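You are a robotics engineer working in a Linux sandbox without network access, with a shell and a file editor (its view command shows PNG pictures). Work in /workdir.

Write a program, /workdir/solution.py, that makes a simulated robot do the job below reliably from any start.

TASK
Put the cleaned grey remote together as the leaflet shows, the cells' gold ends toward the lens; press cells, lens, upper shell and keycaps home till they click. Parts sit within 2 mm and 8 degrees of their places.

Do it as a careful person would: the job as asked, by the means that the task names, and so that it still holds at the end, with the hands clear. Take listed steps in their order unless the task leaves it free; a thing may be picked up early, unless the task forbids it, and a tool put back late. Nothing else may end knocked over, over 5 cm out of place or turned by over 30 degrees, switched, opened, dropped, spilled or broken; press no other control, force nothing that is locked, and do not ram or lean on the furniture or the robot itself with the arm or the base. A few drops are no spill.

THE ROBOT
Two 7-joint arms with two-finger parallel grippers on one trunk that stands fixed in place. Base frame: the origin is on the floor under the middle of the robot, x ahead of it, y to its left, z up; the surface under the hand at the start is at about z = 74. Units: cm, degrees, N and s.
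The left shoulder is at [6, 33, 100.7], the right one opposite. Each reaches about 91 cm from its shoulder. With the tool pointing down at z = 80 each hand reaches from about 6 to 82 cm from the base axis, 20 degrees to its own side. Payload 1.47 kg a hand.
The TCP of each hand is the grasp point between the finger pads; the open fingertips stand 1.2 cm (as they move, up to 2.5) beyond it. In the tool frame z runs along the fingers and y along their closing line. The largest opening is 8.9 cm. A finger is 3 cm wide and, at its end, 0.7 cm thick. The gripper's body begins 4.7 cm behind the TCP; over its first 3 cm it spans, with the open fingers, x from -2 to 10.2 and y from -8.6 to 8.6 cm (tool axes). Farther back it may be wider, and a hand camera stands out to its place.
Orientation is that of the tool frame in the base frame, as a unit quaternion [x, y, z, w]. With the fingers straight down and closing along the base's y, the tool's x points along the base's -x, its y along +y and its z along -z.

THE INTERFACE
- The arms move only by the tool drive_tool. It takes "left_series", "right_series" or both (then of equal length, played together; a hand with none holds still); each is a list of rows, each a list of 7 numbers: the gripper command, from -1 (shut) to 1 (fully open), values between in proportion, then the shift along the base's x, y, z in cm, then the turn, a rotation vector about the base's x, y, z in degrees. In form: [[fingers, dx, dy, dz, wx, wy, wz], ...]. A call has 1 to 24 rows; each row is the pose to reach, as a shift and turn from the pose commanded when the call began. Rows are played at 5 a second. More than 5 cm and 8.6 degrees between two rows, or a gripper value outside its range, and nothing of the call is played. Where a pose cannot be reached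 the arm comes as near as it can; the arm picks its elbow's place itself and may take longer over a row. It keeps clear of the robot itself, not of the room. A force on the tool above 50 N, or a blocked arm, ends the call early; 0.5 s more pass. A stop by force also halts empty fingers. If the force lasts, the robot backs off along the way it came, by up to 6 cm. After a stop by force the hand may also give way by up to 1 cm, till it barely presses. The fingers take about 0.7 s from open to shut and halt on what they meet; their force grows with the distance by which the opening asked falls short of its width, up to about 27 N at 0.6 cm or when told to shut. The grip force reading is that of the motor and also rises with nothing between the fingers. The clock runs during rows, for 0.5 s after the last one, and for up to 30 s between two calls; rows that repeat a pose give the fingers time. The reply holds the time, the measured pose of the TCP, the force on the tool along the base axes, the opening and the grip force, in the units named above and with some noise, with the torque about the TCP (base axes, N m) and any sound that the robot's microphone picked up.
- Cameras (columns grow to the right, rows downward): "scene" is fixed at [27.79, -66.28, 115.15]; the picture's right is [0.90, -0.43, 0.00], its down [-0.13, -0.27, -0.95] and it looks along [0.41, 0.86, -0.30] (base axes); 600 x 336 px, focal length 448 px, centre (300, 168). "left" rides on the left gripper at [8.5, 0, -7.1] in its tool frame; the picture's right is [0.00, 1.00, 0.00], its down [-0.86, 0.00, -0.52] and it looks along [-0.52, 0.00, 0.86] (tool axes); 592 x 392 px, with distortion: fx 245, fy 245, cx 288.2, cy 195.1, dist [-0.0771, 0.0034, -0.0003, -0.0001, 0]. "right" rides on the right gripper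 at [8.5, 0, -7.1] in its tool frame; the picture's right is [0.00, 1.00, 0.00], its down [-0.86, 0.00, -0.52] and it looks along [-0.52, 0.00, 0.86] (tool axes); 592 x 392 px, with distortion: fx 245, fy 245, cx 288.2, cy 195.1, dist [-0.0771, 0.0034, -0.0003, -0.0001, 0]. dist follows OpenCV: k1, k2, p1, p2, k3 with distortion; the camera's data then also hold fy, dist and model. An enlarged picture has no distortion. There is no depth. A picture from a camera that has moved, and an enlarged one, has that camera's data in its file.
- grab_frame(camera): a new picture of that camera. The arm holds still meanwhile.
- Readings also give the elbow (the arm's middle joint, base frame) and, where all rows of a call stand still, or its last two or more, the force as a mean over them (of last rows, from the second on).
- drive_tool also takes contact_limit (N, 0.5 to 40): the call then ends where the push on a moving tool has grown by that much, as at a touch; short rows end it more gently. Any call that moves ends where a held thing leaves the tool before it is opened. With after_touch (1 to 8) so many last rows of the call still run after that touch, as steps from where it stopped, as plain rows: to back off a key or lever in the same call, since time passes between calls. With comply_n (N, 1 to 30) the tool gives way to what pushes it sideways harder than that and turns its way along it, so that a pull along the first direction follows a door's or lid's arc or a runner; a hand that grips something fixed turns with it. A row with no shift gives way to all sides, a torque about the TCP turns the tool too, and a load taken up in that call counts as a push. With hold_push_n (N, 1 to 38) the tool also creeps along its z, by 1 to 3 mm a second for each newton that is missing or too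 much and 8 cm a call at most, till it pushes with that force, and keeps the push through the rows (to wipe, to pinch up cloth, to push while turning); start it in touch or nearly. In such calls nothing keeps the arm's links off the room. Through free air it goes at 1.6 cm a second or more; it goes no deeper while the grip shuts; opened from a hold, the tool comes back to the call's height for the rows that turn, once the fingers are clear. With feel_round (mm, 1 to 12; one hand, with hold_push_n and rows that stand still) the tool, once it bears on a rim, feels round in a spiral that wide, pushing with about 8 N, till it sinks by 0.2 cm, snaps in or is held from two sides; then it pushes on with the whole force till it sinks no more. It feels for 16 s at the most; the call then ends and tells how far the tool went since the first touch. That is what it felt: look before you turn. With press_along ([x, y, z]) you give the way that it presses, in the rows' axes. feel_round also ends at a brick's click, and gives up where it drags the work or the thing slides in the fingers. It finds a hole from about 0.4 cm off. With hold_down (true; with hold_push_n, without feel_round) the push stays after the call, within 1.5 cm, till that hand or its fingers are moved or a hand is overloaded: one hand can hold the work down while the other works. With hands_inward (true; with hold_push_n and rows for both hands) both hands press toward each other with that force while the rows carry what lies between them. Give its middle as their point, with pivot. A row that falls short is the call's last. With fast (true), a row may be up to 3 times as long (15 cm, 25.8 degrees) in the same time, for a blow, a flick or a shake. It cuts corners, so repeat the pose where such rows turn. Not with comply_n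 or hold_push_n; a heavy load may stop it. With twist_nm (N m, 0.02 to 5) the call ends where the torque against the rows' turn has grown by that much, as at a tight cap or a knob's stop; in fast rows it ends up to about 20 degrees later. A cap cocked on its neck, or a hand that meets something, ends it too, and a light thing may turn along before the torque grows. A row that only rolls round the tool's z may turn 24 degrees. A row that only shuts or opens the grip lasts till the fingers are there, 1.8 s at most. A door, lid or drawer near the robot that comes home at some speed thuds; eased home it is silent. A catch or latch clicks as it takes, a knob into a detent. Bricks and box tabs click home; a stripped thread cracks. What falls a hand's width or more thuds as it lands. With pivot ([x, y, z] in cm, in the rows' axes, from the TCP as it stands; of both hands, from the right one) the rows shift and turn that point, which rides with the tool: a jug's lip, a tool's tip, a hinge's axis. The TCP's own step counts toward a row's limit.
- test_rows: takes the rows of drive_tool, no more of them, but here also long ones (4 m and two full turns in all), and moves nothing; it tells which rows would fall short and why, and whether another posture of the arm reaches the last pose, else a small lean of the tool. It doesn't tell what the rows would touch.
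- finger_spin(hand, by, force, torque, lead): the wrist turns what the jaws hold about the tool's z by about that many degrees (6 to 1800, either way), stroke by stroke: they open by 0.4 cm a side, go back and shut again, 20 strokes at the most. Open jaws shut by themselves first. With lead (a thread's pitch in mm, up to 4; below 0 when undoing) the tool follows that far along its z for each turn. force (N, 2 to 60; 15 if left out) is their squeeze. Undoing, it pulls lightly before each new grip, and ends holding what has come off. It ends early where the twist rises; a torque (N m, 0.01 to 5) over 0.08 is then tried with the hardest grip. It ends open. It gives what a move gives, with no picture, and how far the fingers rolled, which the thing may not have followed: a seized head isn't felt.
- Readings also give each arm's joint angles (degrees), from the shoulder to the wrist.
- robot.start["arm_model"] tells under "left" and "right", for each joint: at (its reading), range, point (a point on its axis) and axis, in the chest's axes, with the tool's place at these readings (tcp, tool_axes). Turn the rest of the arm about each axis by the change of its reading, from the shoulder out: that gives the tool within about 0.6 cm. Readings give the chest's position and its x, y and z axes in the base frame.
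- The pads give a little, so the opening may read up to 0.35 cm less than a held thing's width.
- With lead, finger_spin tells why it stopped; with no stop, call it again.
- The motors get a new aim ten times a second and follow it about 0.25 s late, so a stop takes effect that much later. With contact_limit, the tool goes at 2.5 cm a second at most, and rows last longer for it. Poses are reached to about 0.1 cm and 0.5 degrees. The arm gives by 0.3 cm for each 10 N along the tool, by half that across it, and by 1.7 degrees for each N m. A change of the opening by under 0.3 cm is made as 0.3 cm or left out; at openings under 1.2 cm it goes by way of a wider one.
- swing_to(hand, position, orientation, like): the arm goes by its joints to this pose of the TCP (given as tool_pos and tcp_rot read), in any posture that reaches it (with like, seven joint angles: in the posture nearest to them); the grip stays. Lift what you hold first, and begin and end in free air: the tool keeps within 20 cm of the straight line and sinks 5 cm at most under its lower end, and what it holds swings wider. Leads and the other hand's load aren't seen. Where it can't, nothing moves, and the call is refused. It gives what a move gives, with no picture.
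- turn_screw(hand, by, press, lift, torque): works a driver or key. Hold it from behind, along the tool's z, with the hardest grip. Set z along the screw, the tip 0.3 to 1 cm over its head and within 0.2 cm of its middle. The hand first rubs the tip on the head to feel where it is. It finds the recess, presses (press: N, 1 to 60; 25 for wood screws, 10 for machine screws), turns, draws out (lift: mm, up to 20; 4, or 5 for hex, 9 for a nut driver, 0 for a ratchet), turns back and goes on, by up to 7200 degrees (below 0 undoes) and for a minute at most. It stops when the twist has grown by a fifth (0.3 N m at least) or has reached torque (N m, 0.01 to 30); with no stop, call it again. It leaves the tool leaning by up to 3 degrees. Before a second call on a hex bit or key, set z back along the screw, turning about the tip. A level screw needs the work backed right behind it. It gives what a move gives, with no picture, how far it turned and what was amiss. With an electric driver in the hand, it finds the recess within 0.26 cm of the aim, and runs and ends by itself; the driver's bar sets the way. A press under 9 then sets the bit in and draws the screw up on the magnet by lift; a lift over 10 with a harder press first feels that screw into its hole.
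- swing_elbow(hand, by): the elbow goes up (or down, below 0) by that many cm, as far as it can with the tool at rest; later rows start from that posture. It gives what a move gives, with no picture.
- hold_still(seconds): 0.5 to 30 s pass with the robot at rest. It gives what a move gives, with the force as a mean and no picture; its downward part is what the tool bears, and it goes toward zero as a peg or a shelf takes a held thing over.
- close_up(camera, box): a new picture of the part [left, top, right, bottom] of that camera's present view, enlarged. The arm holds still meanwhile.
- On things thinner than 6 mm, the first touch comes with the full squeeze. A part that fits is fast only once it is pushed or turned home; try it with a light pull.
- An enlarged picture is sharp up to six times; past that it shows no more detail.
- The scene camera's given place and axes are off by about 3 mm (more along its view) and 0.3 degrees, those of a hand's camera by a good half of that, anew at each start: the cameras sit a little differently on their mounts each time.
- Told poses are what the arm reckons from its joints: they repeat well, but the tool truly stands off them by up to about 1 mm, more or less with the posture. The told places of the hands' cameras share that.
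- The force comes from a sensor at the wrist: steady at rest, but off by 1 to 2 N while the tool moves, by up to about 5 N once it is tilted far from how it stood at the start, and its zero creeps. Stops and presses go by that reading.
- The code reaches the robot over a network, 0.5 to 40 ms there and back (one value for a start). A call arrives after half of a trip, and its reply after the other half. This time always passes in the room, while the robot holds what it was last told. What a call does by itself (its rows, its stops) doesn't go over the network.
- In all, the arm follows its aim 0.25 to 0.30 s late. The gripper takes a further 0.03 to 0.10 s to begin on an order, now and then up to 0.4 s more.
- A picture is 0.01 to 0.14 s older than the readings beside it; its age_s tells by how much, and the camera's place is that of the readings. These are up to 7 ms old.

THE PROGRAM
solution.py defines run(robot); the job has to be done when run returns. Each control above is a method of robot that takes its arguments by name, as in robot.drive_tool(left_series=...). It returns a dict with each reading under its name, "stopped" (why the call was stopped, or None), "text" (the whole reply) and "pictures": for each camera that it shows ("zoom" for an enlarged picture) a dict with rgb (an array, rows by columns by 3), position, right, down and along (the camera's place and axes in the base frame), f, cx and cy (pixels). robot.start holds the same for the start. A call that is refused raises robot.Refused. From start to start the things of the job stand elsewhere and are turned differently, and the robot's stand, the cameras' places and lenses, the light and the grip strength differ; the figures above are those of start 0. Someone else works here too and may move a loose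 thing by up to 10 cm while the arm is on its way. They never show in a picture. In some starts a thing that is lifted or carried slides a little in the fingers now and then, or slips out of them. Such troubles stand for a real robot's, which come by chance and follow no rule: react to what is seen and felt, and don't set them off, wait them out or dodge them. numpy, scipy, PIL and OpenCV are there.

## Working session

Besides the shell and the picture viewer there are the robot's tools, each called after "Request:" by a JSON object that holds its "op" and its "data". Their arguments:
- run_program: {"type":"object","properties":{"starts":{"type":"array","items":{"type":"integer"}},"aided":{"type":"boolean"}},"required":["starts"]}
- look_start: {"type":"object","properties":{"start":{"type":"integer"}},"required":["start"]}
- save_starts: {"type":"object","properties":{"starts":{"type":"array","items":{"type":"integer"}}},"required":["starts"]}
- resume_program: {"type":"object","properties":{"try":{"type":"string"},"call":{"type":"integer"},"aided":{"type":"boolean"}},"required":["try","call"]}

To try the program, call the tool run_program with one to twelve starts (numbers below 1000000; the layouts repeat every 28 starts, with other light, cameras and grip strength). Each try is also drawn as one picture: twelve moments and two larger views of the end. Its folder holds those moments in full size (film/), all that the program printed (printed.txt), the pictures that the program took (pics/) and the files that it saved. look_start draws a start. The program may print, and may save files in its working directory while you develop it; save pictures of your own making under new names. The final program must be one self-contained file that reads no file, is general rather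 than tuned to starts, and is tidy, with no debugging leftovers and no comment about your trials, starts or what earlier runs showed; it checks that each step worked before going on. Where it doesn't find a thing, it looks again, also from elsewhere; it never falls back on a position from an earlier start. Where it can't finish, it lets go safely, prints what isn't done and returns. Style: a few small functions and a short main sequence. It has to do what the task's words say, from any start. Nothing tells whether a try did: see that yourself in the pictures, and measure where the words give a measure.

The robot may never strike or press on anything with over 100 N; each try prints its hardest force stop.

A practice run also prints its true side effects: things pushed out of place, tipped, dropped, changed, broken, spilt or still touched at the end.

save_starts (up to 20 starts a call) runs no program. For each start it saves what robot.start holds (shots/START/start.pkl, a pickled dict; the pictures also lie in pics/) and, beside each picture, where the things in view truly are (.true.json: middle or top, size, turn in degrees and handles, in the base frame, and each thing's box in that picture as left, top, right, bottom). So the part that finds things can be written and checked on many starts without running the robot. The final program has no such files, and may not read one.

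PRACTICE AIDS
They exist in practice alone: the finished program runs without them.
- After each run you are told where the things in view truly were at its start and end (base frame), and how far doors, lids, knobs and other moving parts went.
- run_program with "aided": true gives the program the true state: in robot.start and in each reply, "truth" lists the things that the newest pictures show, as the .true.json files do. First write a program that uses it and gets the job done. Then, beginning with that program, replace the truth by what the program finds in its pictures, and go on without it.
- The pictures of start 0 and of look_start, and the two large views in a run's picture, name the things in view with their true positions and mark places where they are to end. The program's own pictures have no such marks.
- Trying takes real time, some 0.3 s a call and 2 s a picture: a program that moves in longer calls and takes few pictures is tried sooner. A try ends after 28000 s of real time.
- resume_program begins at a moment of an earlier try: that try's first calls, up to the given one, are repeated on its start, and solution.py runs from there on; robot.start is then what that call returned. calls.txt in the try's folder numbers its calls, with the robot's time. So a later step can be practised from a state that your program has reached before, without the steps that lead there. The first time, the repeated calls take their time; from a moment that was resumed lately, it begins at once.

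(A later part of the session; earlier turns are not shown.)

```bash
cd /workdir; cat > tab.py <<'E'
import json,sys,pickle
for s in range(28):
    T={}
    for c in ['scene','left','right']:
        for t in json.load(open(f'shots/{s}/pics/000_{c}.true.json'))['things']:
            T[(t['name'],tuple(t['centre']))]=t
    d=pickle.load(open(f'shots/{s}/start.pkl','rb'))
    print('==',s,len(T),d['left_tool_pos'],d['right_tool_pos'],d['chest position'],d['pictures']['scene']['position'])
    print('; '.join(f"{k[0].replace(' keycap','')} {t['centre']} y{t['yaw']:.0f}"+(f" t{t['tilt']}" if t['tilt'] else '') for k,t in sorted(T.items())))
E
python3 tab.py
```

```text
== 0 16 [36.52, 14.13, 109.18] [43.16, -16.73, 103.56] [-0.01, -0.0, 100.69] [ 27.79 -66.28 115.15]
black and gold cell [75.2, -15.3, 75.4] y76; black and gold cell [80.1, -18.5, 75.1] y-95 t17; cream key mat [67.0, 36.0, 75.7] y-90; dark red lens [76.6, -21.9, 74.4] y-167; green circuit board [67.0, 28.0, 75.7] y-90; long blue [78.4, 13.0, 75.5] y-169; long green [66.8, -19.0, 75.5] y36; round black [64.0, -6.5, 75.5] y-90; round red [59.0, -2.5, 75.5] y-90; round white [59.0, 2.0, 75.5] y-90; round white [64.5, -11.0, 75.5] y-90; round white [68.2, -2.0, 75.5] y-90; round white [71.3, -2.9, 75.5] y-84; square orange [59.0, -11.0, 75.5] y-90; square yellow [64.0, 2.0, 75.5] y-90; upper remote shell [67.0, 19.8, 75.6] y-90
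== 1 16 [39.01, 3.26, 105.05] [40.07, -35.32, 103.71] [0.0, -0.01, 100.7] [ 13.7  -82.68 119.61]
black and gold cell [59.1, -35.0, 75.4] y-95; black and gold cell [69.7, -37.0, 74.5] y132; cream key mat [57.0, 21.0, 75.7] y-90; dark red lens [61.4, -31.3, 75.6] y-76; green circuit board [57.0, 13.0, 75.7] y-90; long blue [68.1, -31.9, 75.5] y-36; long green [50.4, -34.5, 75.5] y-77; round black [54.0, -21.5, 75.5] y-90; round red [49.0, -17.5, 75.5] y-90; round white [49.0, -13.0, 75.5] y-90; round white [54.5, -26.0, 75.5] y-90; round white [58.2, -17.0, 75.5] y-90; round white [67.3, -13.7, 75.5] y152; square orange [49.0, -26.0, 75.5] y-90; square yellow [54.0, -13.0, 75.5] y-90; upper remote shell [57.0, 4.8, 75.6] y-90
== 2 16 [41.83, 19.79, 103.15] [41.15, -21.1, 106.83] [-0.01, 0.0, 100.69] [ 44.68  10.47 176.42]
black and gold cell [72.0, -8.6, 75.4] y-32; black and gold cell [78.4, -1.0, 75.4] y-107; cream key mat [67.0, 36.0, 75.7] y-90; dark red lens [55.3, -20.1, 75.3] y114; green circuit board [67.0, 28.0, 75.7] y-90; long blue [72.7, -1.0, 75.5] y-71; long green [69.7, -23.3, 74.6] y97 t180; round black [64.0, -6.5, 75.5] y-90; round red [59.0, -2.5, 75.5] y-90; round white [59.0, 2.0, 75.5] y-90; round white [64.5, -11.0, 75.5] y-90; round white [68.2, -2.0, 75.5] y-90; round white [75.4, -22.8, 74.8] y-9 t90; square orange [59.0, -11.0, 75.5] y-90; square yellow [64.0, 2.0, 75.5] y-90; upper remote shell [67.0, 19.8, 75.6] y-90
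== 3 16 [39.9, 23.67, 104.63] [38.06, -9.24, 110.34] [0.0, 0.01, 100.69] [ 16.83 -53.22 138.3 ]
black and gold cell [63.4, -12.4, 75.4] y-118 t52; black and gold cell [65.0, -10.1, 75.4] y-83 t90; cream key mat [57.0, 41.0, 75.7] y-90; dark red lens [64.4, -17.9, 74.4] y170 t180; green circuit board [57.0, 33.0, 75.7] y-90; long blue [67.7, 7.6, 75.5] y65; long green [70.8, -15.1, 74.7] y61 t90; round black [54.0, -1.5, 75.5] y-90; round red [49.0, 2.5, 75.5] y-90; round white [49.0, 7.0, 75.5] y-90; round white [54.5, -6.0, 75.5] y-90; round white [58.2, 3.0, 75.5] y-90; round white [63.2, -2.5, 75.5] y79; square orange [49.0, -6.0, 75.5] y-90; square yellow [54.0, 7.0, 75.5] y-90; upper remote shell [57.0, 24.8, 75.6] y-90
== 4 16 [45.25, 9.81, 103.63] [39.29, -24.44, 111.22] [0.01, -0.01, 100.71] [ 30.31 -75.91 109.21]
black and gold cell [55.8, -27.9, 74.5] y55 t135; black and gold cell [77.6, -20.0, 75.4] y-59; cream key mat [67.0, 31.0, 75.7] y-90; dark red lens [67.8, -22.8, 75.3] y128; green circuit board [67.0, 23.0, 75.7] y-90; long blue [72.7, -20.9, 75.5] y21; long green [78.8, -24.8, 75.5] y154; round black [64.0, -11.5, 75.5] y-90; round red [59.0, -7.5, 75.5] y-90; round white [59.0, -3.0, 75.5] y-90; round white [61.1, -23.6, 75.5] y65; round white [64.5, -16.0, 75.5] y-90; round white [68.2, -7.0, 75.5] y-90; square orange [59.0, -16.0, 75.5] y-90; square yellow [64.0, -3.0, 75.5] y-90; upper remote shell [67.0, 14.8, 75.6] y-90
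== 5 16 [40.47, 22.4, 106.35] [37.12, -12.43, 112.23] [-0.01, -0.01, 100.69] [ 25.26 -62.17 144.74]
black and gold cell [66.0, -13.8, 75.4] y-86; black and gold cell [73.0, -25.0, 74.5] y121 t108; cream key mat [57.0, 36.0, 75.7] y-90; dark red lens [54.3, -20.4, 75.3] y-145; green circuit board [57.0, 28.0, 75.7] y-90; long blue [63.0, 2.0, 75.5] y-90; long green [66.5, -2.7, 75.5] y-49; round black [54.0, -6.5, 75.5] y-90; round red [49.0, -2.5, 75.5] y-90; round white [49.0, 2.0, 75.5] y-90; round white [54.5, -11.0, 75.5] y-90; round white [58.2, -2.0, 75.5] y-90; round white [63.1, -7.9, 75.5] y141; square orange [49.0, -11.0, 75.5] y-90; square yellow [54.0, 2.0, 75.5] y-90; upper remote shell [57.0, 19.8, 75.6] y-90
== 6 16 [37.25, 12.16, 107.1] [32.87, -21.34, 112.79] [-0.01, 0.0, 100.69] [ 19.92 -58.19 138.97]
black and gold cell [69.5, -9.7, 75.4] y-110; black and gold cell [71.0, -19.2, 75.4] y-140 t1; cream key mat [62.0, 31.0, 75.7] y-90; dark red lens [70.1, -1.2, 75.3] y-36; green circuit board [62.0, 23.0, 75.7] y-90; long blue [53.8, -26.9, 74.6] y96; long green [74.7, -26.1, 75.3] y73 t26; round black [59.0, -11.5, 75.5] y-90; round red [54.0, -7.5, 75.5] y-90; round white [54.0, -3.0, 75.5] y-90; round white [59.5, -16.0, 75.5] y-90; round white [63.2, -7.0, 75.5] y-90; round white [70.0, -24.3, 75.5] y-78; square orange [54.0, -16.0, 75.5] y-90; square yellow [59.0, -3.0, 75.5] y-90; upper remote shell [62.0, 14.8, 75.6] y-90
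== 7 16 [43.53, 15.71, 101.95] [43.64, -15.35, 105.76] [0.0, 0.0, 100.71] [ 23.51 -72.25 107.49]
black and gold cell [68.8, -26.4, 74.5] y73 t110; black and gold cell [71.6, -3.5, 75.4] y6; cream key mat [67.0, 36.0, 75.7] y-90; dark red lens [57.9, -18.8, 75.3] y-16; green circuit board [67.0, 28.0, 75.7] y-90; long blue [75.9, -9.2, 75.5] y-136; long green [78.5, -2.4, 75.5] y-60; round black [64.0, -6.5, 75.5] y-90; round red [59.0, -2.5, 75.5] y-90; round white [59.0, 2.0, 75.5] y-90; round white [64.5, -11.0, 75.5] y-90; round white [68.2, -2.0, 75.5] y-90; round white [71.8, -14.4, 75.5] y94; square orange [59.0, -11.0, 75.5] y-90; square yellow [64.0, 2.0, 75.5] y-90; upper remote shell [67.0, 19.8, 75.6] y-90
== 8 16 [36.07, 15.21, 111.54] [38.07, -9.43, 106.71] [0.0, 0.0, 100.71] [  2.66  75.85 113.09]
black and gold cell [52.5, -14.8, 75.4] y-19; black and gold cell [70.5, -17.6, 75.0] y-47 t135; cream key mat [62.0, 41.0, 75.7] y-90; dark red lens [57.3, -14.7, 75.3] y75; green circuit board [62.0, 33.0, 75.7] y-90; long blue [73.4, 17.3, 75.5] y-14; long green [71.9, 1.5, 75.5] y29; round black [59.0, -1.5, 75.5] y-90; round red [54.0, 2.5, 75.5] y-90; round white [54.0, 7.0, 75.5] y-90; round white [59.5, -6.0, 75.5] y-90; round white [62.7, -13.2, 75.5] y129; round white [63.2, 3.0, 75.5] y-90; square orange [54.0, -6.0, 75.5] y-90; square yellow [59.0, 7.0, 75.5] y-90; upper remote shell [62.0, 24.8, 75.6] y-90
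== 9 16 [44.97, 11.05, 105.14] [34.88, -17.7, 112.6] [-0.01, -0.01, 100.69] [ 32.02 -66.89 136.09]
black and gold cell [69.0, -26.7, 75.2] y178 t20; black and gold cell [69.4, -9.4, 75.4] y52; cream key mat [62.0, 31.0, 75.7] y-90; dark red lens [64.4, -24.2, 75.3] y156; green circuit board [62.0, 23.0, 75.7] y-90; long blue [73.0, 24.8, 75.5] y91; long green [56.1, -24.4, 75.5] y-97; round black [59.0, -11.5, 75.5] y-90; round red [54.0, -7.5, 75.5] y-90; round white [54.0, -3.0, 75.5] y-90; round white [59.5, -16.0, 75.5] y-90; round white [63.2, -7.0, 75.5] y-90; round white [73.8, -21.8, 75.5] y-30; square orange [54.0, -16.0, 75.5] y-90; square yellow [59.0, -3.0, 75.5] y-90; upper remote shell [62.0, 14.8, 75.6] y-90
== 10 16 [45.87, 22.66, 103.78] [34.16, -19.1, 111.97] [-0.0, -0.01, 100.7] [ 39.6  -75.31 109.55]
black and gold cell [54.2, -20.9, 74.5] y-173; black and gold cell [76.5, -20.6, 75.4] y5; cream key mat [67.0, 36.0, 75.7] y-90; dark red lens [77.4, -7.2, 75.3] y-58; green circuit board [67.0, 28.0, 75.7] y-90; long blue [77.4, 1.3, 75.5] y142; long green [80.6, -12.7, 74.7] y-174 t90; round black [64.0, -6.5, 75.5] y-90; round red [59.0, -2.5, 75.5] y-90; round white [59.0, 2.0, 75.5] y-90; round white [60.8, -18.2, 75.5] y43; round white [64.5, -11.0, 75.5] y-90; round white [68.2, -2.0, 75.5] y-90; square orange [59.0, -11.0, 75.5] y-90; square yellow [64.0, 2.0, 75.5] y-90; upper remote shell [67.0, 19.8, 75.6] y-90
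== 11 16 [36.88, 12.99, 109.84] [34.77, -17.97, 110.18] [-0.01, -0.0, 100.7] [ 26.57 -69.39 135.  ]
black and gold cell [46.3, -24.0, 75.4] y87; black and gold cell [59.0, -29.1, 74.5] y-62 t66; cream key mat [57.0, 31.0, 75.7] y-90; dark red lens [70.1, -20.1, 75.0] y-139 t90; green circuit board [57.0, 23.0, 75.7] y-90; long blue [67.9, -10.9, 75.5] y68; long green [66.9, -26.6, 75.3] y-23 t29; round black [54.0, -11.5, 75.5] y-90; round red [49.0, -7.5, 75.5] y-90; round white [49.0, -3.0, 75.5] y-90; round white [54.5, -16.0, 75.5] y-90; round white [58.2, -7.0, 75.5] y-90; round white [65.1, -6.3, 75.5] y-156; square orange [49.0, -16.0, 75.5] y-90; square yellow [54.0, -3.0, 75.5] y-90; upper remote shell [57.0, 14.8, 75.6] y-90
== 12 16 [40.27, 22.86, 106.23] [43.95, -14.48, 102.86] [0.01, -0.0, 100.7] [ 36.59  12.59 176.77]
black and gold cell [53.3, -15.4, 75.4] y5; black and gold cell [71.3, -9.2, 75.4] y92; cream key mat [62.0, 41.0, 75.7] y-90; dark red lens [56.4, -15.1, 75.3] y105; green circuit board [62.0, 33.0, 75.7] y-90; long blue [66.9, 3.6, 75.5] y-167; long green [70.8, 3.6, 75.5] y-153; round black [59.0, -1.5, 75.5] y-90; round red [54.0, 2.5, 75.5] y-90; round white [54.0, 7.0, 75.5] y-90; round white [59.5, -6.0, 75.5] y-90; round white [63.2, 3.0, 75.5] y-90; round white [72.6, -2.0, 75.5] y118; square orange [54.0, -6.0, 75.5] y-90; square yellow [59.0, 7.0, 75.5] y-90; upper remote shell [62.0, 24.8, 75.6] y-90
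== 13 16 [45.71, 7.31, 102.98] [38.32, -33.82, 106.61] [0.0, -0.02, 100.7] [ 29.9  -81.78 114.78]
black and gold cell [75.7, -23.9, 75.4] y-128; black and gold cell [78.9, -28.4, 75.4] y-90; cream key mat [67.0, 21.0, 75.7] y-90; dark red lens [63.5, -36.5, 75.0] y98 t48; green circuit board [67.0, 13.0, 75.7] y-90; long blue [77.6, -16.4, 75.5] y-95; long green [74.9, -34.5, 75.5] y-5; round black [64.0, -21.5, 75.5] y-90; round red [59.0, -17.5, 75.5] y-90; round white [53.8, -33.1, 74.8] y87 t90; round white [59.0, -13.0, 75.5] y-90; round white [64.5, -26.0, 75.5] y-90; round white [68.2, -17.0, 75.5] y-90; square orange [59.0, -26.0, 75.5] y-90; square yellow [64.0, -13.0, 75.5] y-90; upper remote shell [67.0, 4.8, 75.6] y-90
== 14 16 [38.12, 9.05, 107.07] [47.84, -32.35, 102.09] [-0.01, -0.01, 100.69] [ 23.56 -75.42 118.05]
black and gold cell [65.2, -24.0, 75.4] y131; black and gold cell [71.2, -25.6, 75.4] y-2; cream key mat [62.0, 31.0, 75.7] y-90; dark red lens [72.1, -19.4, 75.3] y51; green circuit board [62.0, 23.0, 75.7] y-90; long blue [73.2, -8.2, 75.5] y-10; long green [53.9, -24.9, 75.5] y3; round black [59.0, -11.5, 75.5] y-90; round red [54.0, -7.5, 75.5] y-90; round white [54.0, -3.0, 75.5] y-90; round white [59.5, -16.0, 75.5] y-90; round white [63.2, -7.0, 75.5] y-90; round white [67.9, -19.6, 75.5] y-86; square orange [54.0, -16.0, 75.5] y-90; square yellow [59.0, -3.0, 75.5] y-90; upper remote shell [62.0, 14.8, 75.6] y-90
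== 15 16 [43.19, 16.4, 104.02] [37.35, -12.0, 108.93] [-0.02, 0.01, 100.68] [ 33.3   21.47 175.97]
black and gold cell [52.4, -20.7, 75.4] y-54; black and gold cell [60.6, -17.9, 75.4] y46; cream key mat [57.0, 36.0, 75.7] y-90; dark red lens [46.5, -22.3, 74.4] y159 t90; green circuit board [57.0, 28.0, 75.7] y-90; long blue [67.6, -16.3, 75.5] y-176; long green [68.1, -2.3, 75.5] y26; round black [54.0, -6.5, 75.5] y-90; round red [49.0, -2.5, 75.5] y-90; round white [49.0, 2.0, 75.5] y-90; round white [54.5, -11.0, 75.5] y-90; round white [58.2, -2.0, 75.5] y-90; round white [71.2, -20.4, 74.6] y13 t180; square orange [49.0, -11.0, 75.5] y-90; square yellow [54.0, 2.0, 75.5] y-90; upper remote shell [57.0, 19.8, 75.6] y-90
== 16 16 [38.58, 6.55, 112.0] [41.46, -28.69, 112.9] [-0.01, 0.0, 100.7] [ 19.38 -67.83 138.72]
black and gold cell [57.7, -33.2, 75.4] y-143; black and gold cell [70.2, -12.3, 75.4] y-46; cream key mat [62.0, 21.0, 75.7] y-90; dark red lens [52.8, -35.9, 75.3] y153; green circuit board [62.0, 13.0, 75.7] y-90; long blue [71.8, -17.4, 75.5] y-117; long green [73.3, -29.4, 75.5] y82; round black [59.0, -21.5, 75.5] y-90; round red [54.0, -17.5, 75.5] y-90; round white [54.0, -13.0, 75.5] y-90; round white [59.5, -26.0, 75.5] y-90; round white [63.2, -17.0, 75.5] y-90; round white [66.0, -34.3, 75.5] y-157; square orange [54.0, -26.0, 75.5] y-90; square yellow [59.0, -13.0, 75.5] y-90; upper remote shell [62.0, 4.8, 75.6] y-90
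== 17 16 [46.23, 20.81, 105.42] [35.54, -16.37, 109.55] [0.02, -0.01, 100.69] [  9.63 -56.13 118.06]
black and gold cell [54.7, -19.4, 75.4] y-94; black and gold cell [72.9, -3.4, 75.4] y75; cream key mat [62.0, 36.0, 75.7] y-90; dark red lens [49.5, -18.5, 75.0] y-176 t51; green circuit board [62.0, 28.0, 75.7] y-90; long blue [67.6, -10.5, 75.7] y130 t6; long green [64.9, -19.0, 75.5] y-106; round black [59.0, -6.5, 75.5] y-90; round red [54.0, -2.5, 75.5] y-90; round white [54.0, 2.0, 75.5] y-90; round white [59.5, -11.0, 75.5] y-90; round white [60.3, -17.2, 75.5] y127; round white [63.2, -2.0, 75.5] y-90; square orange [54.0, -11.0, 75.5] y-90; square yellow [59.0, 2.0, 75.5] y-90; upper remote shell [62.0, 19.8, 75.6] y-90
== 18 16 [49.3, 9.01, 107.14] [39.46, -24.21, 109.09] [0.01, 0.01, 100.68] [ 18.05  64.41 145.25]
black and gold cell [59.3, -29.2, 74.5] y118 t45; black and gold cell [67.3, -14.0, 75.4] y4; cream key mat [57.0, 31.0, 75.7] y-90; dark red lens [69.9, -21.1, 74.4] y112 t90; green circuit board [57.0, 23.0, 75.7] y-90; long blue [57.8, -21.9, 75.5] y-161; long green [45.9, -27.3, 74.6] y100; round black [54.0, -11.5, 75.5] y-90; round red [49.0, -7.5, 75.5] y-90; round white [49.0, -3.0, 75.5] y-90; round white [54.5, -16.0, 75.5] y-90; round white [58.2, -7.0, 75.5] y-90; round white [63.6, -20.2, 75.5] y24; square orange [49.0, -16.0, 75.5] y-90; square yellow [54.0, -3.0, 75.5] y-90; upper remote shell [57.0, 14.8, 75.6] y-90
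== 19 16 [37.7, 10.6, 106.74] [39.85, -23.5, 109.8] [0.01, -0.02, 100.72] [ 10.79 -65.78 117.54]
black and gold cell [50.8, -25.1, 75.4] y-121; black and gold cell [63.0, -21.3, 75.4] y82; cream key mat [62.0, 31.0, 75.7] y-90; dark red lens [68.6, -6.9, 75.3] y-173; green circuit board [62.0, 23.0, 75.7] y-90; long blue [70.9, -13.6, 75.5] y5; long green [68.4, -27.1, 74.6] y-93; round black [59.0, -11.5, 75.5] y-90; round red [54.0, -7.5, 75.5] y-90; round white [54.0, -3.0, 75.5] y-90; round white [59.5, -16.0, 75.5] y-90; round white [63.2, -7.0, 75.5] y-90; round white [74.8, -26.8, 74.6] y-103; square orange [54.0, -16.0, 75.5] y-90; square yellow [59.0, -3.0, 75.5] y-90; upper remote shell [62.0, 14.8, 75.6] y-90
== 20 16 [37.02, 12.7, 111.06] [40.57, -22.27, 106.22] [0.01, -0.0, 100.71] [ 13.23 -67.26 112.5 ]
black and gold cell [50.9, -20.0, 75.4] y75; black and gold cell [72.1, -12.3, 75.4] y24; cream key mat [62.0, 36.0, 75.7] y-90; dark red lens [59.3, -19.4, 75.3] y-144; green circuit board [62.0, 28.0, 75.7] y-90; long blue [68.0, 2.0, 75.5] y-90; long green [65.1, -20.1, 75.5] y134; round black [59.0, -6.5, 75.5] y-90; round red [54.0, -2.5, 75.5] y-90; round white [54.0, 2.0, 75.5] y-90; round white [59.5, -11.0, 75.5] y-90; round white [63.2, -2.0, 75.5] y-90; round white [72.7, -4.9, 75.5] y-36; square orange [54.0, -11.0, 75.5] y-90; square yellow [59.0, 2.0, 75.5] y-90; upper remote shell [62.0, 19.8, 75.6] y-90
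== 21 16 [40.45, 22.46, 106.57] [44.7, -11.91, 105.93] [0.0, -0.01, 100.68] [ 17.26 -63.69 113.71]
black and gold cell [60.7, -12.2, 75.4] y130; black and gold cell [75.0, -16.1, 75.1] y-106 t18; cream key mat [62.0, 41.0, 75.7] y-90; dark red lens [64.2, -16.5, 75.0] y-89 t47; green circuit board [62.0, 33.0, 75.7] y-90; long blue [73.3, 4.8, 75.5] y-32; long green [49.3, -14.4, 75.3] y-85 t25; round black [59.0, -1.5, 75.5] y-90; round red [54.0, 2.5, 75.5] y-90; round white [53.5, -12.9, 75.5] y-58; round white [54.0, 7.0, 75.5] y-90; round white [59.5, -6.0, 75.5] y-90; round white [63.2, 3.0, 75.5] y-90; square orange [54.0, -6.0, 75.5] y-90; square yellow [59.0, 7.0, 75.5] y-90; upper remote shell [62.0, 24.8, 75.6] y-90
== 22 16 [38.57, 6.92, 112.42] [39.74, -23.7, 105.92] [0.01, 0.01, 100.69] [ 38.63 -87.68 109.66]
black and gold cell [70.9, -22.7, 75.4] y103; black and gold cell [71.2, -25.6, 75.6] y-84 t4; cream key mat [62.0, 21.0, 75.7] y-90; dark red lens [71.1, -35.7, 75.3] y115; green circuit board [62.0, 13.0, 75.7] y-90; long blue [68.0, -13.0, 75.5] y-90; long green [68.0, -18.6, 75.5] y38; round black [59.0, -21.5, 75.5] y-90; round red [54.0, -17.5, 75.5] y-90; round white [54.0, -13.0, 75.5] y-90; round white [58.4, -35.0, 75.5] y92; round white [59.5, -26.0, 75.5] y-90; round white [63.2, -17.0, 75.5] y-90; square orange [54.0, -26.0, 75.5] y-90; square yellow [59.0, -13.0, 75.5] y-90; upper remote shell [62.0, 4.8, 75.6] y-90
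== 23 16 [44.77, 11.73, 104.23] [43.16, -33.07, 103.08] [0.01, 0.01, 100.69] [ 22.43 -76.06 110.11]
black and gold cell [60.7, -29.3, 75.4] y67; black and gold cell [72.9, -31.6, 75.2] y-172 t21; cream key mat [67.0, 26.0, 75.7] y-90; dark red lens [69.5, -32.1, 74.4] y17 t90; green circuit board [67.0, 18.0, 75.7] y-90; long blue [77.0, -19.7, 75.5] y-118; long green [75.8, -25.1, 75.5] y177; round black [64.0, -16.5, 75.5] y-90; round red [59.0, -12.5, 75.5] y-90; round white [59.0, -8.0, 75.5] y-90; round white [64.5, -21.0, 75.5] y-90; round white [68.2, -12.0, 75.5] y-90; round white [81.0, -27.4, 74.6] y-112; square orange [59.0, -21.0, 75.5] y-90; square yellow [64.0, -8.0, 75.5] y-90; upper remote shell [67.0, 9.8, 75.6] y-90
== 24 16 [44.37, 23.09, 108.83] [43.79, -15.05, 104.52] [0.02, 0.01, 100.72] [  9.47  71.26 124.75]
black and gold cell [75.3, -15.8, 75.4] y-114; black and gold cell [76.4, -7.1, 75.4] y70 t3; cream key mat [67.0, 41.0, 75.7] y-90; dark red lens [74.6, -2.1, 75.3] y66; green circuit board [67.0, 33.0, 75.7] y-90; long blue [73.0, 7.0, 75.5] y-90; long green [68.1, -12.3, 75.5] y-11; round black [64.0, -1.5, 75.5] y-90; round red [59.0, 2.5, 75.5] y-90; round white [55.2, -14.9, 75.5] y-50; round white [59.0, 7.0, 75.5] y-90; round white [64.5, -6.0, 75.5] y-90; round white [68.2, 3.0, 75.5] y-90; square orange [59.0, -6.0, 75.5] y-90; square yellow [64.0, 7.0, 75.5] y-90; upper remote shell [67.0, 24.8, 75.6] y-90Traceback (most recent call last):
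  File "/workdir/tab.py", line 5, in <module>
    for t in json.load(open(f'shots/{s}/pics/000_{c}.true.json'))['things']:
                       ~~~~^^^^^^^^^^^^^^^^^^^^^^^^^^^^^^^^^^^^^
FileNotFoundError: [Errno 2] No such file or directory: 'shots/25/pics/000_scene.true.json'
```

```bash
cd /workdir; sed -i 's/for s in range(28):/for s in [26,27]:/' tab.py; python3 tab.py; cat > solution.py <<'E'
import numpy as np
from scipy.spatial.transform import Rotation as R
def move(robot,hand,st,pos,rot,g=1.0):
    p0=np.array(st[hand+'_tool_pos']); r0=R.from_quat(st[hand+'_tcp_rot'])
    d=np.array(pos)-p0; w=(rot*r0.inv()).as_rotvec(degrees=True)
    n=int(max(1,np.ceil(np.linalg.norm(d)/4.5),np.ceil(np.linalg.norm(w)/8)))
    rows=[[g,*(d*k/n),*(w*k/n)] for k in range(1,n+1)]
    rows=[[float(x) for x in r] for r in rows]
    r=robot.drive_tool(**{hand+'_series':rows})
    print(r['text'], list(r['pictures']))
    return r
def run(robot):
    st=robot.start
    r=robot.close_up(camera='scene',box=[340,80,550,260]); print(r['text'], {k:(v['rgb'].shape,v['f']) for k,v in r['pictures'].items()})
    down=R.from_quat([0,1,0,0])
    st=move(robot,'left',st,[60,8,100],R.from_rotvec([0,-25,0],degrees=True)*down)
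    r=robot.grab_frame(camera='left'); print(r['text'])
    for box in ([200,100,400,240],[200,200,400,340]):
        r=robot.close_up(camera='left',box=box); print(r['text'], {k:(v['rgb'].shape,v['f']) for k,v in r['pictures'].items()})
E
```

```text
== 26 16 [36.08, 15.25, 111.36] [36.63, -13.82, 108.48] [0.0, 0.0, 100.7] [ 10.8  -65.83 118.1 ]
black and gold cell [63.2, -24.5, 75.4] y-112 t135; black and gold cell [64.4, -11.7, 75.4] y-93; cream key mat [57.0, 31.0, 75.7] y-90; dark red lens [58.1, -24.2, 75.3] y-39; green circuit board [57.0, 23.0, 75.7] y-90; long blue [61.9, -7.0, 75.5] y-165; long green [68.4, 3.9, 75.5] y-170; round black [54.0, -11.5, 75.5] y-90; round red [49.0, -7.5, 75.5] y-90; round white [49.0, -3.0, 75.5] y-90; round white [54.5, -16.0, 75.5] y-90; round white [58.2, -7.0, 75.5] y-90; round white [61.6, -17.1, 75.8] y-22; square orange [49.0, -16.0, 75.5] y-90; square yellow [54.0, -3.0, 75.5] y-90; upper remote shell [57.0, 14.8, 75.6] y-90
== 27 16 [35.88, 15.65, 112.41] [36.28, -14.78, 111.15] [-0.0, -0.0, 100.71] [ 19.99 -72.68 107.39]
black and gold cell [72.0, -16.7, 75.4] y61; black and gold cell [74.9, -22.9, 75.1] y-72 t20; cream key mat [62.0, 31.0, 75.7] y-90; dark red lens [53.4, -25.5, 75.3] y49; green circuit board [62.0, 23.0, 75.7] y-90; long blue [67.3, -6.4, 75.5] y166; long green [72.6, -3.7, 75.5] y-178; round black [59.0, -11.5, 75.5] y-90; round red [54.0, -7.5, 75.5] y-90; round white [54.0, -3.0, 75.5] y-90; round white [59.5, -16.0, 75.5] y-90; round white [63.2, -7.0, 75.5] y-90; round white [63.4, -21.1, 75.5] y136; square orange [54.0, -16.0, 75.5] y-90; square yellow [59.0, -3.0, 75.5] y-90; upper remote shell [62.0, 14.8, 75.6] y-90
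```

Request:
{"op": "run_program", "data": {"starts": [0], "aided": true}}

```text
start 0: the program ran to its end; ended at 2 s after 5 calls; force stops 0; side effects: none; picture: runs/004_start0/film.png
truly, at the start (base frame, cm): green circuit board middle [67.0, 28.0, 75.7], turned -90.0 degrees; cream key mat middle [67.0, 36.0, 75.7], turned -90.0 degrees; black and gold cell middle [80.1, -18.5, 75.1], turned -95.0 degrees; black and gold cell middle [75.2, -15.3, 75.4], turned 76.0 degrees; dark red lens middle [76.6, -21.9, 74.4], turned -167.0 degrees; upper remote shell middle [67.0, 19.8, 75.6], turned -90.0 degrees; round red keycap middle [59.0, -2.5, 75.5], turned -90.0 degrees; round black keycap middle [64.0, -6.5, 75.5], turned -90.0 degrees; long blue keycap middle [78.4, 13.0, 75.5], turned -169.0 degrees; long green keycap middle [66.8, -19.0, 75.5], turned 36.0 degrees; square orange keycap middle [59.0, -11.0, 75.5], turned -90.0 degrees; square yellow keycap middle [64.0, 2.0, 75.5], turned -90.0 degrees; round white keycap middle [59.0, 2.0, 75.5], turned -90.0 degrees; round white keycap middle [68.2, -2.0, 75.5], turned -90.0 degrees; round white keycap middle [64.5, -11.0, 75.5], turned -90.0 degrees; round white keycap middle [71.3, -2.9, 75.5], turned -84.0 degrees
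truly, at the end (base frame, cm): green circuit board middle [67.0, 28.0, 75.7], turned -90.0 degrees; cream key mat middle [67.0, 36.0, 75.7], turned -90.0 degrees; black and gold cell middle [80.1, -18.5, 75.1], turned -95.0 degrees; black and gold cell middle [75.2, -15.3, 75.4], turned 76.0 degrees; dark red lens middle [76.6, -21.9, 74.4], turned -167.0 degrees; upper remote shell middle [67.0, 19.8, 75.6], turned -90.0 degrees; round red keycap middle [59.0, -2.5, 75.5], turned -90.0 degrees; round black keycap middle [64.0, -6.5, 75.5], turned -90.0 degrees; long blue keycap middle [78.4, 13.0, 75.5], turned -169.0 degrees; long green keycap middle [66.8, -19.0, 75.5], turned 36.0 degrees; square orange keycap middle [59.0, -11.0, 75.5], turned -90.0 degrees; square yellow keycap middle [64.0, 2.0, 75.5], turned -90.0 degrees; round white keycap middle [59.0, 2.0, 75.5], turned -90.0 degrees; round white keycap middle [68.2, -2.0, 75.5], turned -90.0 degrees; round white keycap middle [64.5, -11.0, 75.5], turned -90.0 degrees; round white keycap middle [71.3, -2.9, 75.5], turned -84.0 degrees
1.87 times; it has an f, cx and cy of its own {'zoom': ((336, 600, 3), 836.3)}
time_s: 1.8
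left_tool_pos: [59.96, 8.0, 99.98]
left_tcp_rot: [-0.001, 0.977, 0.0, 0.214]
left_contact_force: [-0.5, 0.2, 0.0]
left_ft_torque: [-0.03, -0.08, -0.02]
left_opening: 8.88
left_gripper_force: 0.0
left_joint angles: [55.4, 9.2, -29.0, 109.7, -10.4, 40.6, -145.6]
left_elbow: [13.32, 26.79, 128.91]
right_tool_pos: [43.15, -16.73, 103.56]
right_tcp_rot: [0.0, 1.0, 0.0, 0.0]
right_contact_force: [0.0, -0.1, -0.1]
right_ft_torque: [0.03, 0.0, 0.01]
right_opening: 8.88
right_gripper_force: 0.0
right_joint angles: [82.6, -23.8, -49.6, 119.8, -18.4, 76.8, -140.2]
right_elbow: [8.79, -42.2, 128.9]
left joints allow a turn about the tool's z of: [30.0, -360.0]
chest position: [-0.02, -0.0, 100.69]
chest axes: [[1.0, 0.0, 0.0001], [0.0, 1.0, 0.0], [-0.0001, 0.0, 1.0]] []
taken
2.73 times; it has an f, cx and cy of its own {'zoom': ((393, 592, 3), 669.5)}
2.67 times; it has an f, cx and cy of its own {'zoom': ((393, 592, 3), 653.8)}
```

```bash
cd /workdir; ls -R runs/004_start0; cat runs/004_start0/printed.txt | head -20; cat runs/004_start0/calls.txt
```

```text
runs/004_start0:
calls.txt
film
film.png
pics
printed.txt
solution.py

runs/004_start0/film:
00_0s.png
01_0s.png
02_0s.png
03_0s.png
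04_0s.png
05_0s.png
06_2s.png
07_2s.png
08_2s.png
09_2s.png
10_2s.png
11_2s.png

runs/004_start0/pics:
000_left.json
000_left.png
000_right.json
000_right.png
000_scene.json
000_scene.png
001_zoom.json
001_zoom.png
003_left.json
003_left.png
004_zoom.json
004_zoom.png
005_zoom.json
005_zoom.png
1.87 times; it has an f, cx and cy of its own {'zoom': ((336, 600, 3), 836.3)}
time_s: 1.8
left_tool_pos: [59.96, 8.0, 99.98]
left_tcp_rot: [-0.001, 0.977, 0.0, 0.214]
left_contact_force: [-0.5, 0.2, 0.0]
left_ft_torque: [-0.03, -0.08, -0.02]
left_opening: 8.88
left_gripper_force: 0.0
left_joint angles: [55.4, 9.2, -29.0, 109.7, -10.4, 40.6, -145.6]
left_elbow: [13.32, 26.79, 128.91]
right_tool_pos: [43.15, -16.73, 103.56]
right_tcp_rot: [0.0, 1.0, 0.0, 0.0]
right_contact_force: [0.0, -0.1, -0.1]
right_ft_torque: [0.03, 0.0, 0.01]
right_opening: 8.88
right_gripper_force: 0.0
right_joint angles: [82.6, -23.8, -49.6, 119.8, -18.4, 76.8, -140.2]
right_elbow: [8.79, -42.2, 128.9]
left joints allow a turn about the tool's z of: [30.0, -360.0]
chest position: [-0.02, -0.0, 100.69]
1 0.0 s close_up
2 1.8 s drive_tool
3 1.9 s grab_frame
4 1.9 s close_up
5 1.9 s close_up
```

View /workdir/runs/004_start0/film.png

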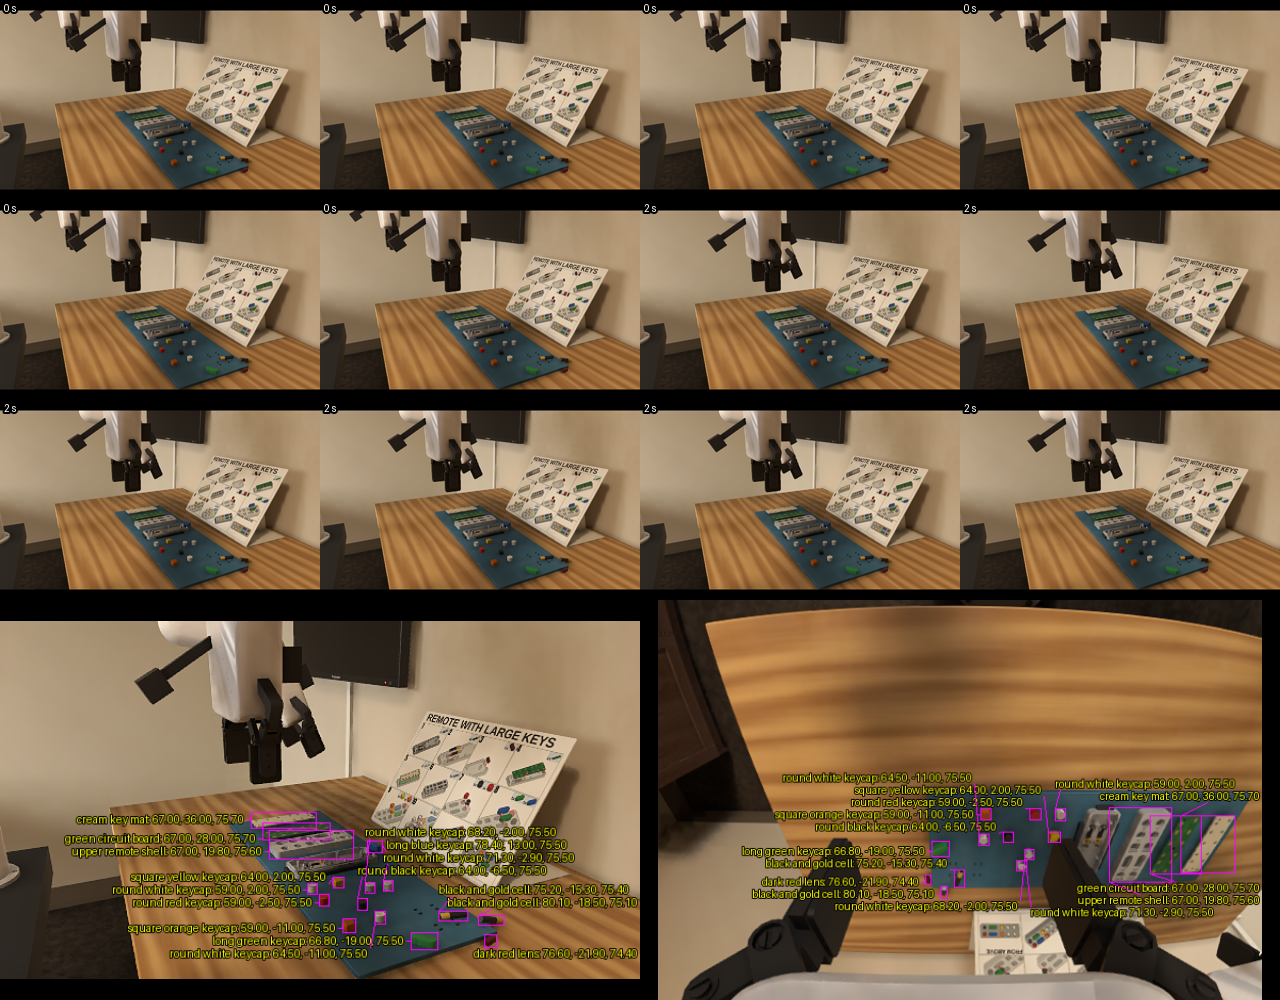

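```bash
cd /workdir; cat > mont.py <<'E'
import sys, numpy as np
from PIL import Image, ImageDraw
def mont(files,out,cols=2,scale=1.0,rot=0):
    ims=[Image.open(f).convert('RGB') for f in files]
    ims=[i.rotate(rot,expand=True).resize((int((i.width if rot%180==0 else i.height)*scale),int((i.height if rot%180==0 else i.width)*scale)),Image.LANCZOS) for i in ims]
    w=max(i.width for i in ims); h=max(i.height for i in ims)
    rows=(len(ims)+cols-1)//cols
    M=Image.new('RGB',(w*cols,h*rows))
    for k,(i,f) in enumerate(zip(ims,files)):
        M.paste(i,((k%cols)*w,(k//cols)*h)); ImageDraw.Draw(M).text(((k%cols)*w+3,(k//cols)*h+3),'/'.join(f.split('/')[-3:]).replace('/pics',''),fill=(255,255,0))
    M.save(out)
if __name__=='__main__':
    mont(sys.argv[5:],sys.argv[1],int(sys.argv[2]),float(sys.argv[3]),int(sys.argv[4]))
E
python3 mont.py /tmp/a.png 2 1.5 180 runs/004_start0/pics/00[345]*.png
```

```text
(no output)
```

View /tmp/a.png

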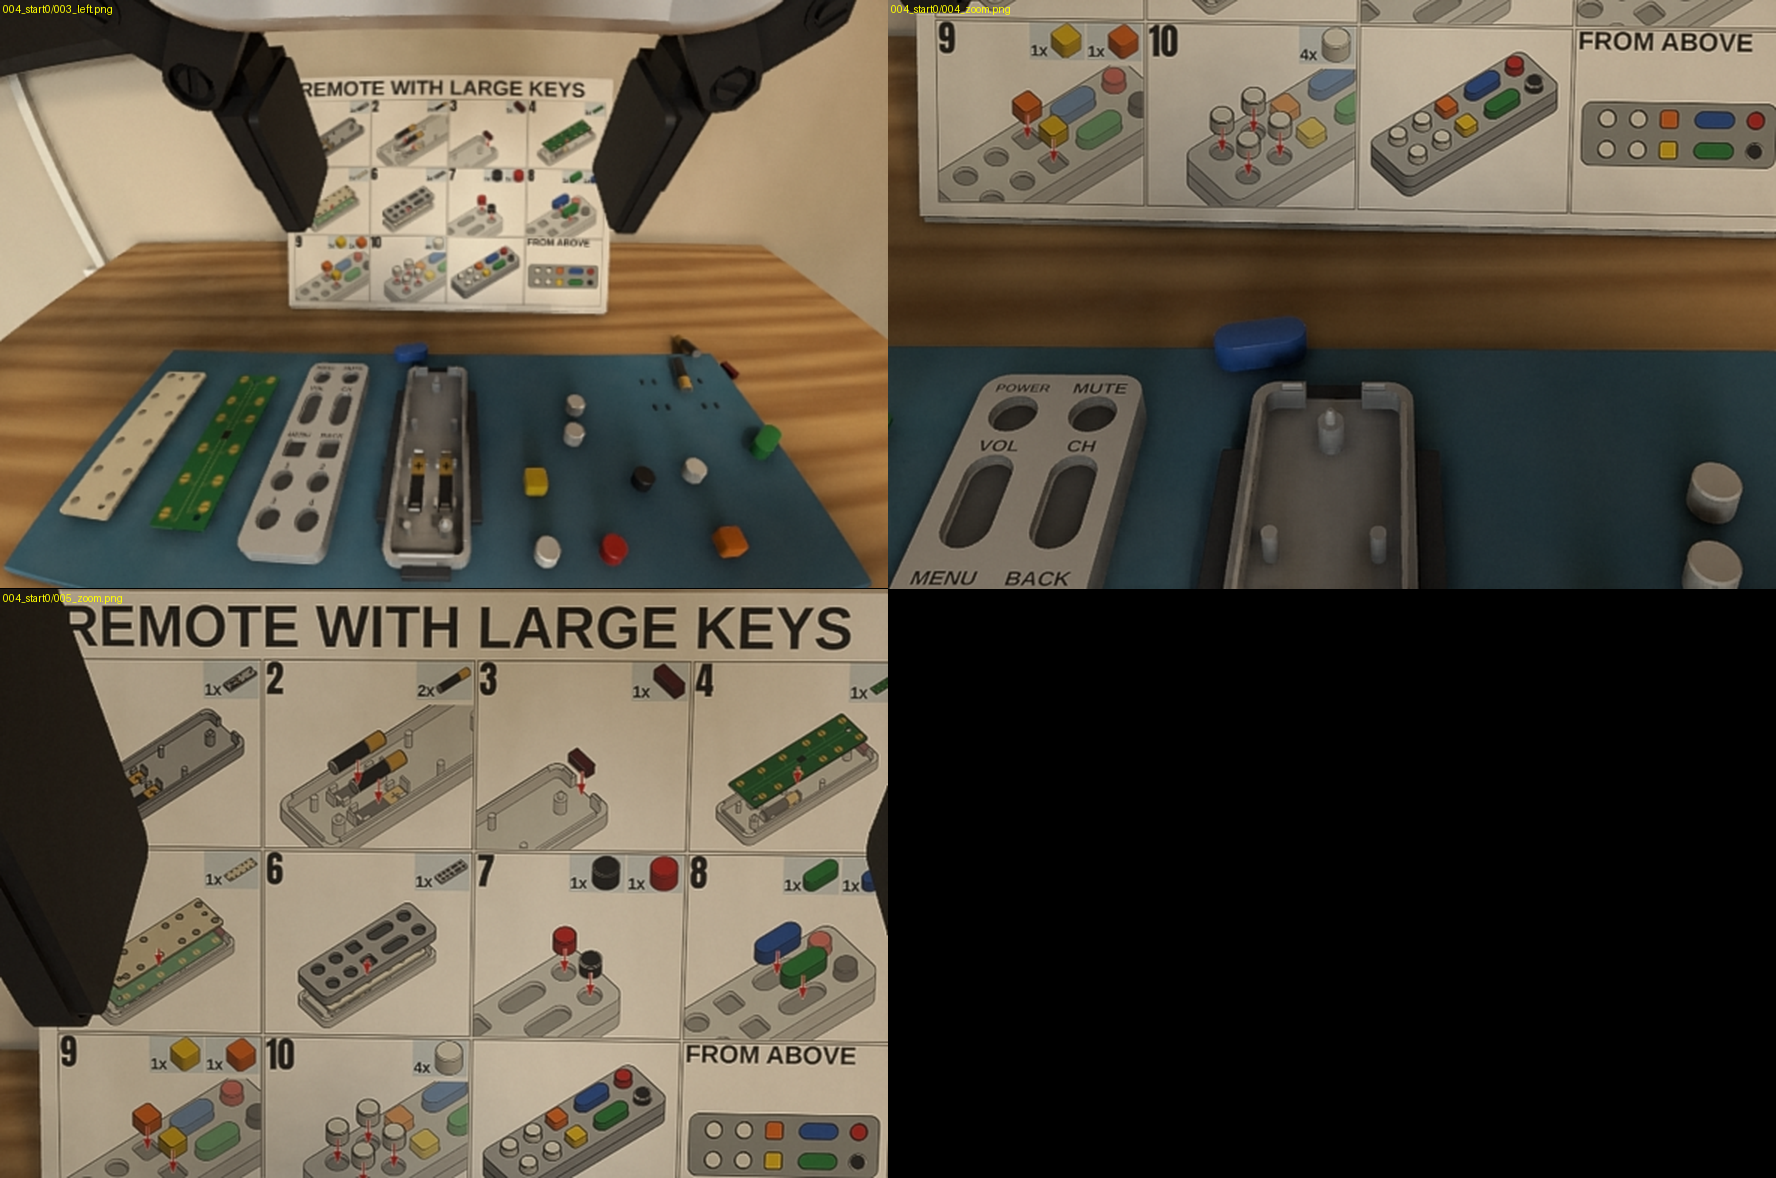

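```bash
cd /workdir; mkdir -p dev; cat > dev/probe_base.py <<'E'
import numpy as np, pickle
from scipy.spatial.transform import Rotation as R
DOWN=R.from_quat([0,1,0,0])
def rot(yaw=0,tilt=0):
    return R.from_euler('z',yaw,degrees=True)*R.from_euler('y',-tilt,degrees=True)*DOWN
class P:
    def __init__(s,robot): s.r=robot; s.st=robot.start; s.g={'left':1.0,'right':1.0}; s.log=[]
    def pose(s,h): return np.array(s.st[h+'_tool_pos']), R.from_quat(s.st[h+'_tcp_rot'])
    def move(s,h,pos,ro,g=None,**kw):
        if g is not None: s.g[h]=g
        p0,r0=s.pose(h)
        d=np.array(pos)-p0; w=(ro*r0.inv()).as_rotvec(degrees=True)
        n=int(max(2,np.ceil(np.linalg.norm(d)/4.5),np.ceil(np.linalg.norm(w)/8)))
        rows=[[float(x) for x in [s.g[h],*(d*k/n),*(w*k/n)]] for k in range(1,n+1)]
        s.st=s.r.drive_tool(**{h+'_series':rows},**kw)
        p,r=s.pose(h)
        print('move',h,np.round(pos,2),'err',np.round(p-pos,2),np.round((r*ro.inv()).as_rotvec(degrees=True),1),s.st['stopped'],s.st[h+'_joint angles'],s.st[h+'_contact_force'],s.st[h+'_opening'])
        return s.st
    def look(s,h,pt,ro,dist):
        # put pt on the optical axis at dist
        c=np.array([8.5,0,-7.1])+dist*np.array([-0.5173,0,0.8558])
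        return s.move(h,np.array(pt)-ro.apply(c),ro)
    def zoom(s,h,pt,z,tag=''):
        p,r=s.pose(h); q=r.inv().apply(np.array(pt)-p)-[8.5,0,-7.1]
        a=q@[-0.5173,0,0.8558]; u=q[1]/a; v=q@[-0.8558,0,-0.5173]/a
        k=1-0.0771*(u*u+v*v); u=288.2+245*u*k; v=195.1+245*v*k
        w,hh=296/z,196/z
        u=np.clip(u,w,592-w); v=np.clip(v,hh,392-hh)
        r=s.r.close_up(camera=h,box=[float(u-w),float(v-hh),float(u+w),float(v+hh)])
        pic=r['pictures']['zoom']; s.log.append((tag,h,pic,s.st)); print('zoom',tag,r['text'][:60])
        return pic
    def save(s,name='log.pkl'):
        pickle.dump([(t,h,p,{k:v for k,v in st.items() if k!='pictures'}) for t,h,p,st in s.log],open(name,'wb'))
E
cat dev/probe_base.py > solution.py; cat >> solution.py <<'E'
def run(robot):
    p=P(robot)
    p.move('right',[40,-35,105],rot(0,0))
    y=10.5
    for yy,tag in ((y,'lower'),(19.8,'upper'),(28,'board'),(36,'mat')):
        for x in (51,57,63):
            ro=rot(-90,0)*R.from_euler('y',31.15,degrees=True)
            p.look('left',[x,yy,75.7],ro,17)
            p.zoom('left',[x,yy,75.7],4,tag+str(x))
    p.save()
E
```

```text
(no output)
```

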